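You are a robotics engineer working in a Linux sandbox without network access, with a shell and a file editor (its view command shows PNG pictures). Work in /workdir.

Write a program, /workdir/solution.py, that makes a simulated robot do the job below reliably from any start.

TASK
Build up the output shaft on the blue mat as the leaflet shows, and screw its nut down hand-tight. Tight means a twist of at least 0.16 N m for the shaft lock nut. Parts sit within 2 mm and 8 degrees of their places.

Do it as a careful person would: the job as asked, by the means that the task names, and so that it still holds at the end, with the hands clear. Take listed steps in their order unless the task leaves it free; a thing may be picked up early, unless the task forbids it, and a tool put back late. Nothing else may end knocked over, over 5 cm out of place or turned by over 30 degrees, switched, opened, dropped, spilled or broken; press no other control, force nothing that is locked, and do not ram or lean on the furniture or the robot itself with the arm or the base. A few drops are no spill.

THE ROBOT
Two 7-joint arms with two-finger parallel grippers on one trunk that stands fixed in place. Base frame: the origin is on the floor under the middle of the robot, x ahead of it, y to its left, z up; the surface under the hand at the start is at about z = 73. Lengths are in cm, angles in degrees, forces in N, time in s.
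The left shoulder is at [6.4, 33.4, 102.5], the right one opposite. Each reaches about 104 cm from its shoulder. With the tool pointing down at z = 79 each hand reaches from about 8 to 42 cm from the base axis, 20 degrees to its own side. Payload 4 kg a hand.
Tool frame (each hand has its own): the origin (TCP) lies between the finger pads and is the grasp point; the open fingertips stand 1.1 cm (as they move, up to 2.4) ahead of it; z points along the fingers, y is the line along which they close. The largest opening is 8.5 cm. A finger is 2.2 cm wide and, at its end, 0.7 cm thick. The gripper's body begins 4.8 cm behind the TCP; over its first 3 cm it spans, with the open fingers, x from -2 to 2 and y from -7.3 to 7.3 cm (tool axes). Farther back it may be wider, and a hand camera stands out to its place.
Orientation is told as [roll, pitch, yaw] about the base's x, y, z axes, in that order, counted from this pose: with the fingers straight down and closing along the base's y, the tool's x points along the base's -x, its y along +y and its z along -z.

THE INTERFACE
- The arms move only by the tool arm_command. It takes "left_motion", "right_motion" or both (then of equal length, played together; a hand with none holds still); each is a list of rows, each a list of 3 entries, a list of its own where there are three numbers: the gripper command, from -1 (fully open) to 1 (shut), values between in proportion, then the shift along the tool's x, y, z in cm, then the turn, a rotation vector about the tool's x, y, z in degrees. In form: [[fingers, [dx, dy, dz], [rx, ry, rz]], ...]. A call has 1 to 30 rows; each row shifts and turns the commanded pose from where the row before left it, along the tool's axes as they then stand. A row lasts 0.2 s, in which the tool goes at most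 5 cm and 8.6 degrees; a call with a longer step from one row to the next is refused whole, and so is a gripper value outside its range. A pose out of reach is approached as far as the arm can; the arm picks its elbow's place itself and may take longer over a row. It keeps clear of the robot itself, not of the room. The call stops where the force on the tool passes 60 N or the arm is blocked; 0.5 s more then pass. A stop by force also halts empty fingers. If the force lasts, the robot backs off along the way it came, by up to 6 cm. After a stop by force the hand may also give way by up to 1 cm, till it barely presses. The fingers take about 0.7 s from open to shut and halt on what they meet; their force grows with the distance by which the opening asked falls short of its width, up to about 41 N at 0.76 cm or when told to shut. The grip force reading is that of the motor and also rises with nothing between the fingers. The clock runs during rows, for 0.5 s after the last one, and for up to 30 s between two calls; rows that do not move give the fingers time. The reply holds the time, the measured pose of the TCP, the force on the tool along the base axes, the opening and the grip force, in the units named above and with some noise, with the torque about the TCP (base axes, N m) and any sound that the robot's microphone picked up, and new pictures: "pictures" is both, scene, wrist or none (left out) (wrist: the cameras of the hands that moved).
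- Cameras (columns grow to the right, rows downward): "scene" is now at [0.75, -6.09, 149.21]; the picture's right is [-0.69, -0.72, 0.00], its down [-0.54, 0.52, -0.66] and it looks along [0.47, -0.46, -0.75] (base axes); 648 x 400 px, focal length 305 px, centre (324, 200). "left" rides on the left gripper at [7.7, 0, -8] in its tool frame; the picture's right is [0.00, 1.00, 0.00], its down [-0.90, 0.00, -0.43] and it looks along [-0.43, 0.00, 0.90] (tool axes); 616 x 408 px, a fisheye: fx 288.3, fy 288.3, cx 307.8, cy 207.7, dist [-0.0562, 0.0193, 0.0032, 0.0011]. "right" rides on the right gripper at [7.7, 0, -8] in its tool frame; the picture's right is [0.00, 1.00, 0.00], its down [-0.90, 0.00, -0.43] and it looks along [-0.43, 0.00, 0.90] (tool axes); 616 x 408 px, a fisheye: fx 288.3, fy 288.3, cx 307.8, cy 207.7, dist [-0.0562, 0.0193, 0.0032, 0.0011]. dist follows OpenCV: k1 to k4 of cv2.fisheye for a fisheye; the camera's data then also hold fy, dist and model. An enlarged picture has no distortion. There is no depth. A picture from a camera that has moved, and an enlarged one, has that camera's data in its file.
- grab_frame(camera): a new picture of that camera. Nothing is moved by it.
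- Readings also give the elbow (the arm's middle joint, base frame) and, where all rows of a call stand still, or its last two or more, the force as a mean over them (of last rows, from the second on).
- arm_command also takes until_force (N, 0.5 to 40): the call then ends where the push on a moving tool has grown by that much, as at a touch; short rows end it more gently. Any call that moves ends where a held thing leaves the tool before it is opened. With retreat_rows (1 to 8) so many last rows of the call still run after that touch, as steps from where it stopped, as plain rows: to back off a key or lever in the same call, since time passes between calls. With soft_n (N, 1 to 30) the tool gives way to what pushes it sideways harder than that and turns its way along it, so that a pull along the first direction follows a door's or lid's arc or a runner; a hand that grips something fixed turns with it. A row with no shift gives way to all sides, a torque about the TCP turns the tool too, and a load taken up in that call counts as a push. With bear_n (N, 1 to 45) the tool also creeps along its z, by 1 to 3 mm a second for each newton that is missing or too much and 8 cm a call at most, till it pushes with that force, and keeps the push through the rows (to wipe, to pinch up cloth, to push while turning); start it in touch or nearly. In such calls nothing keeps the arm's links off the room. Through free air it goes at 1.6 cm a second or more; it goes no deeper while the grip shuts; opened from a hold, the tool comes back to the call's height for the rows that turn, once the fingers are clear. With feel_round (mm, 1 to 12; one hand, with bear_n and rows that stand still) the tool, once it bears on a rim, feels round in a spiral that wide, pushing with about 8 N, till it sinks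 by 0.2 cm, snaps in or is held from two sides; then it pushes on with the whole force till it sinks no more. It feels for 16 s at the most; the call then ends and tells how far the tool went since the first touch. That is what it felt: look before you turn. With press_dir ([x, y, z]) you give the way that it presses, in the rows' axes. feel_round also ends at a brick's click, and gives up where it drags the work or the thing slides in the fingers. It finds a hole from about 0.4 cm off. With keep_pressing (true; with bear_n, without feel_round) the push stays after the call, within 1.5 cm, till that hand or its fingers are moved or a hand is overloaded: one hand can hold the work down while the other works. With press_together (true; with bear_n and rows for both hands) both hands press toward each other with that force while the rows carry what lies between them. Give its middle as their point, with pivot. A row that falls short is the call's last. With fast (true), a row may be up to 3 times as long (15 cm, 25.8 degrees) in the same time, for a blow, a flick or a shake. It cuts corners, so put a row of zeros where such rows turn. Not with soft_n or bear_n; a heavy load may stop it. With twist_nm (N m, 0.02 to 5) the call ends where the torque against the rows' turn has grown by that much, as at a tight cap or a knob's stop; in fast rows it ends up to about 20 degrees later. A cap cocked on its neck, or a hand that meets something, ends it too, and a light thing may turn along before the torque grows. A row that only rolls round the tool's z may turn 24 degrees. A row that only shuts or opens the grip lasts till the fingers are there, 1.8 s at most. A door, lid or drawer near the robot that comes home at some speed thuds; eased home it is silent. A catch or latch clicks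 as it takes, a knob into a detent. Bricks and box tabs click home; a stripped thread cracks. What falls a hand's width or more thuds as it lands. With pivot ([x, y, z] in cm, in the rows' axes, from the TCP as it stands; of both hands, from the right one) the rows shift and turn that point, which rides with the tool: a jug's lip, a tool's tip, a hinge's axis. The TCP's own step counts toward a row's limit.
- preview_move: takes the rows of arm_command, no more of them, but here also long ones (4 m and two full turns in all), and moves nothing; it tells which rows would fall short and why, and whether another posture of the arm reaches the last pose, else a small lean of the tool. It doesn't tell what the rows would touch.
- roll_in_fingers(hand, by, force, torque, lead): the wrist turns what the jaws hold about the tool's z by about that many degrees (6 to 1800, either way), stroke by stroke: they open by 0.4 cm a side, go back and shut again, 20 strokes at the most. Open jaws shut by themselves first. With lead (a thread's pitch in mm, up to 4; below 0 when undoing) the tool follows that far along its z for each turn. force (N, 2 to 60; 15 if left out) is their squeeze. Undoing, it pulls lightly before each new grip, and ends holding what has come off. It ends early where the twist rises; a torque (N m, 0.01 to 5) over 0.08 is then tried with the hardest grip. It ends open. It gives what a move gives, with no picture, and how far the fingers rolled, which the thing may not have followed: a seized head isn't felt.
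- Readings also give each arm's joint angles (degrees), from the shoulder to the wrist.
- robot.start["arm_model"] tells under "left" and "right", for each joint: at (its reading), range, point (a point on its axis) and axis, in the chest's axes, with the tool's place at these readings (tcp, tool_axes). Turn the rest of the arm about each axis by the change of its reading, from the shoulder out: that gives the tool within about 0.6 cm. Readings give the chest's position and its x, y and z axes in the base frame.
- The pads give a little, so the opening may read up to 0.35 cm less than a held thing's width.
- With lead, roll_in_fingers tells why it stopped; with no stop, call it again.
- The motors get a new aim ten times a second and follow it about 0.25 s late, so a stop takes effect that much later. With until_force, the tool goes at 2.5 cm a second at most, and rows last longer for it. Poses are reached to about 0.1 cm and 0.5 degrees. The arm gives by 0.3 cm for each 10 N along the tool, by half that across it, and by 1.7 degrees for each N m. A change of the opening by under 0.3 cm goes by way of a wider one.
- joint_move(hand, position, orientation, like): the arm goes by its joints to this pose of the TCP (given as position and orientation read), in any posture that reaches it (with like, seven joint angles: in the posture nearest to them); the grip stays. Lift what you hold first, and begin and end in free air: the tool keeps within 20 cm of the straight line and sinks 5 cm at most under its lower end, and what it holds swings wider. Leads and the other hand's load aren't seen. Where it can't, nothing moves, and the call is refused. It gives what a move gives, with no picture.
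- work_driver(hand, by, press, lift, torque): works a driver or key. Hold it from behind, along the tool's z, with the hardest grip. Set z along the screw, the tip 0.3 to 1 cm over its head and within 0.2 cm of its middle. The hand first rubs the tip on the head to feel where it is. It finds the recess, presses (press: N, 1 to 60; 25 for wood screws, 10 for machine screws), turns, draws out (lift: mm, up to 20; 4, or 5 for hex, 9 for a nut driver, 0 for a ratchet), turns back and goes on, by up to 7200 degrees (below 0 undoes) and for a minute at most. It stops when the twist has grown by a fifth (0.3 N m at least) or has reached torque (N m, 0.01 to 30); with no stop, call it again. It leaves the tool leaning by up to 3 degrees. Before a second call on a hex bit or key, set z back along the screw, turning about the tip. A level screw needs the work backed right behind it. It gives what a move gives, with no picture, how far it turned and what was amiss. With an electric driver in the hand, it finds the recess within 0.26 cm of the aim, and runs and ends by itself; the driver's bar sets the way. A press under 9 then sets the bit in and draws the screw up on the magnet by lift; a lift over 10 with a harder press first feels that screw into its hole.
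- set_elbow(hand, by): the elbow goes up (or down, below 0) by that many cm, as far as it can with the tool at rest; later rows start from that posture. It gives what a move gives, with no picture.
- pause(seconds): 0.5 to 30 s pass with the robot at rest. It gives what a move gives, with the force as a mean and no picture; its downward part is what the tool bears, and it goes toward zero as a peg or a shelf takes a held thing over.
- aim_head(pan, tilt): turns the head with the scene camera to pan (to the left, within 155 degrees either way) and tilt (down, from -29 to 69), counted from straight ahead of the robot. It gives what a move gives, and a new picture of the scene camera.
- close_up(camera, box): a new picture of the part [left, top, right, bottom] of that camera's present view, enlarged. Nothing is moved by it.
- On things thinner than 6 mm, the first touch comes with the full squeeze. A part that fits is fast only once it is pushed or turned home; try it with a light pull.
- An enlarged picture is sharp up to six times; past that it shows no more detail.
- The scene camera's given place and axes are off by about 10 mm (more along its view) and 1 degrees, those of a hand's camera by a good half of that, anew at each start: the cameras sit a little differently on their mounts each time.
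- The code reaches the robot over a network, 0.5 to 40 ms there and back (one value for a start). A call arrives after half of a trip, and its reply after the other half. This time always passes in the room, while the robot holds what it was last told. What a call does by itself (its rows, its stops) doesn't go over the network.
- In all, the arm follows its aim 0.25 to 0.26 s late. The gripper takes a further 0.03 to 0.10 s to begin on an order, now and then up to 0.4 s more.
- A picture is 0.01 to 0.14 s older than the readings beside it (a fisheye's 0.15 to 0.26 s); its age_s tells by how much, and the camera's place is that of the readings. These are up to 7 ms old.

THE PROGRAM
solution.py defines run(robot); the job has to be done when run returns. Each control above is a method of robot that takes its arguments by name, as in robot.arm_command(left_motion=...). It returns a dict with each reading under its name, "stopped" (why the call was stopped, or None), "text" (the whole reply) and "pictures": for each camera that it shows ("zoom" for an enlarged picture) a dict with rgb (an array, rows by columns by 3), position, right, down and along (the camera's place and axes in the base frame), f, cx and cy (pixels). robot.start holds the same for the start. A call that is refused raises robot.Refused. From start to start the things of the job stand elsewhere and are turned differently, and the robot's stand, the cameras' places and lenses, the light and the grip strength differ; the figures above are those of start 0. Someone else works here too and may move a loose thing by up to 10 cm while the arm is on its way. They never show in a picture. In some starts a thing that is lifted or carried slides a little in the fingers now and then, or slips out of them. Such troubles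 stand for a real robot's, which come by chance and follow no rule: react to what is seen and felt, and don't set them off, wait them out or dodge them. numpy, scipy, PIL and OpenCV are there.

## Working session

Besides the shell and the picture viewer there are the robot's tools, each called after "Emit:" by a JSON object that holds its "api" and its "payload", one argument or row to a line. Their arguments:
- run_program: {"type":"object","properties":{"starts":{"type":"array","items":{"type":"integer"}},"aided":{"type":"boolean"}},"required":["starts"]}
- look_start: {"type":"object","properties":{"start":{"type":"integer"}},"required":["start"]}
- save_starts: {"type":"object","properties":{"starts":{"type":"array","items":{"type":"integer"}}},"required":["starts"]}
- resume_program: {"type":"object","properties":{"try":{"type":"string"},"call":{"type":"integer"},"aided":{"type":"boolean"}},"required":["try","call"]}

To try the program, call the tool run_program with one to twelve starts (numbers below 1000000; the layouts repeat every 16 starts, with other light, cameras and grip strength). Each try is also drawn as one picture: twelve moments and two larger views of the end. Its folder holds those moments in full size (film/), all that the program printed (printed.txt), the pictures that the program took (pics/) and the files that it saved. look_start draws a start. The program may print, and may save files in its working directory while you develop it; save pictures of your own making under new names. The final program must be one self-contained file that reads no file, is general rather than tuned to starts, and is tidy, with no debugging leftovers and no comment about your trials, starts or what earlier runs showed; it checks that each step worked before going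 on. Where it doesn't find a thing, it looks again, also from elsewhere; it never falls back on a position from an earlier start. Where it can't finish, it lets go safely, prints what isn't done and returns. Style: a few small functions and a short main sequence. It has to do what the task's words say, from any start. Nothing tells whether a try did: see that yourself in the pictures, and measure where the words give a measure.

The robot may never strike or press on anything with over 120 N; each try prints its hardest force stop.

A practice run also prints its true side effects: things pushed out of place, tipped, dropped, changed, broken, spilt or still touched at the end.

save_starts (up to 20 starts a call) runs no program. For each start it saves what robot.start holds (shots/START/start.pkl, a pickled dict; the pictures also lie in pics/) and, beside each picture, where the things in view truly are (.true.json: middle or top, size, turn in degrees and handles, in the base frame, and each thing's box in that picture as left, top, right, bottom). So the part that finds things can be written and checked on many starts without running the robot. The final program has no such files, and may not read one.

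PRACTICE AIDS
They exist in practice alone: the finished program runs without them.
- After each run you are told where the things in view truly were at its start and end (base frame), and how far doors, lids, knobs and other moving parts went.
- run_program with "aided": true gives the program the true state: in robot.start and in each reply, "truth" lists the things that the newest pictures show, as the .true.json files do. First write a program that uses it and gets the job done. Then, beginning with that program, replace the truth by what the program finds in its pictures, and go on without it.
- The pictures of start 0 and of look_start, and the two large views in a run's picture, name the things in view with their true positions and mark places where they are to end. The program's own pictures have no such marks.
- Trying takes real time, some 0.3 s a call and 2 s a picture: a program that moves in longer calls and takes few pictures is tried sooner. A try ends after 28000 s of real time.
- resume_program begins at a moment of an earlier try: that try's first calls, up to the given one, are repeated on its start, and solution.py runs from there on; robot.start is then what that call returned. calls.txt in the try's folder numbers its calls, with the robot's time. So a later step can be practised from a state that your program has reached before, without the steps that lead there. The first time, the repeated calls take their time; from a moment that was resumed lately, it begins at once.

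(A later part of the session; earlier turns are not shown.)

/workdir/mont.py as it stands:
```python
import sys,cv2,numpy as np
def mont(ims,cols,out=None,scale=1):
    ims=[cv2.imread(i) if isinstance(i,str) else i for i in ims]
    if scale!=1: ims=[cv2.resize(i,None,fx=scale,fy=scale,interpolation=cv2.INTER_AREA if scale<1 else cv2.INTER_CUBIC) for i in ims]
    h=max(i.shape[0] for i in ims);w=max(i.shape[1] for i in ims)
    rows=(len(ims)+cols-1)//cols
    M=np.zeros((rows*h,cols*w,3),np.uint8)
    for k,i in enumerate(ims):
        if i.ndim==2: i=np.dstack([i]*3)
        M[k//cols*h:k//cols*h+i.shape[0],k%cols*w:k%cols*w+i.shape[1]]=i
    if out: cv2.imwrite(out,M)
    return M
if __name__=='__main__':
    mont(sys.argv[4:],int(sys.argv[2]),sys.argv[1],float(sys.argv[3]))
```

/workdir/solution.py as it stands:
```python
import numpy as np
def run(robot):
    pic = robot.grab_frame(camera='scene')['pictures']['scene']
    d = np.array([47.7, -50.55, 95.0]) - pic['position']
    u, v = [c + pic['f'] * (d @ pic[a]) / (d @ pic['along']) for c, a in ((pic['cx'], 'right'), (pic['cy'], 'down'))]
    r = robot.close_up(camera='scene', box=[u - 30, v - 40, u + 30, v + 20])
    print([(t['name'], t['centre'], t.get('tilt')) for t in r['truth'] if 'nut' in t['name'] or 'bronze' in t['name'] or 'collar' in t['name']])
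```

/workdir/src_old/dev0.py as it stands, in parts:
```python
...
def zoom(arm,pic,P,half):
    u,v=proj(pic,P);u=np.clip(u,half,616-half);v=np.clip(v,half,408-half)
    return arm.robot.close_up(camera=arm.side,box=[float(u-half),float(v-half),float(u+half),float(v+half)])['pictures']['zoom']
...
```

```bash
cd /workdir && cp final_v2.py solution.py && cmp solution.py runs/049_start75023/solution.py && md5sum solution.py && python3 - <<'EOF'
import cv2, glob
from mont import mont
ims=[]
for r in ('050_start72012','051_start73021','052_start74014'):
    im=cv2.imread(sorted(glob.glob(f'runs/{r}/pics/*zoom.png'))[-1])[160:400,170:480]
    im=cv2.resize(im,None,fx=1.4,fy=1.4,interpolation=cv2.INTER_CUBIC); cv2.putText(im,r[9:],(5,20),0,0.7,(0,0,255),2); ims.append(im)
mont(ims,3,'m.png')
EOF
```

```text
f2a1eb145155fcfc5b1632636e1aa68a  solution.py
```

View /workdir/m.png

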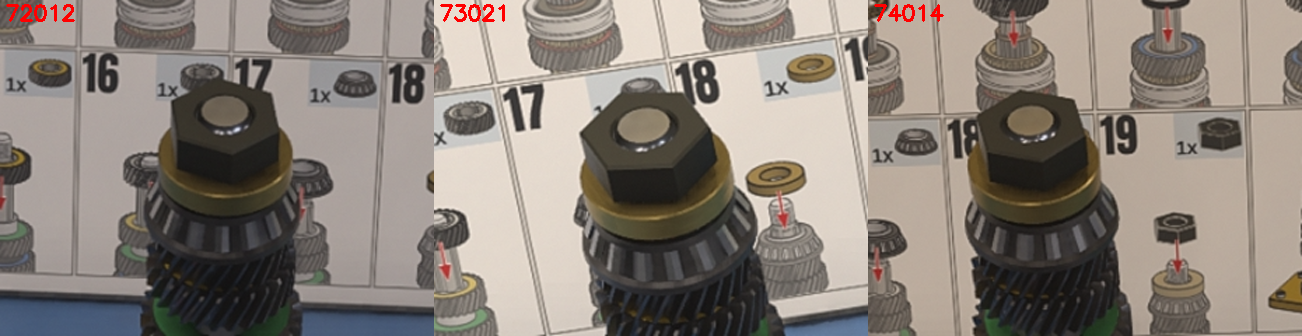

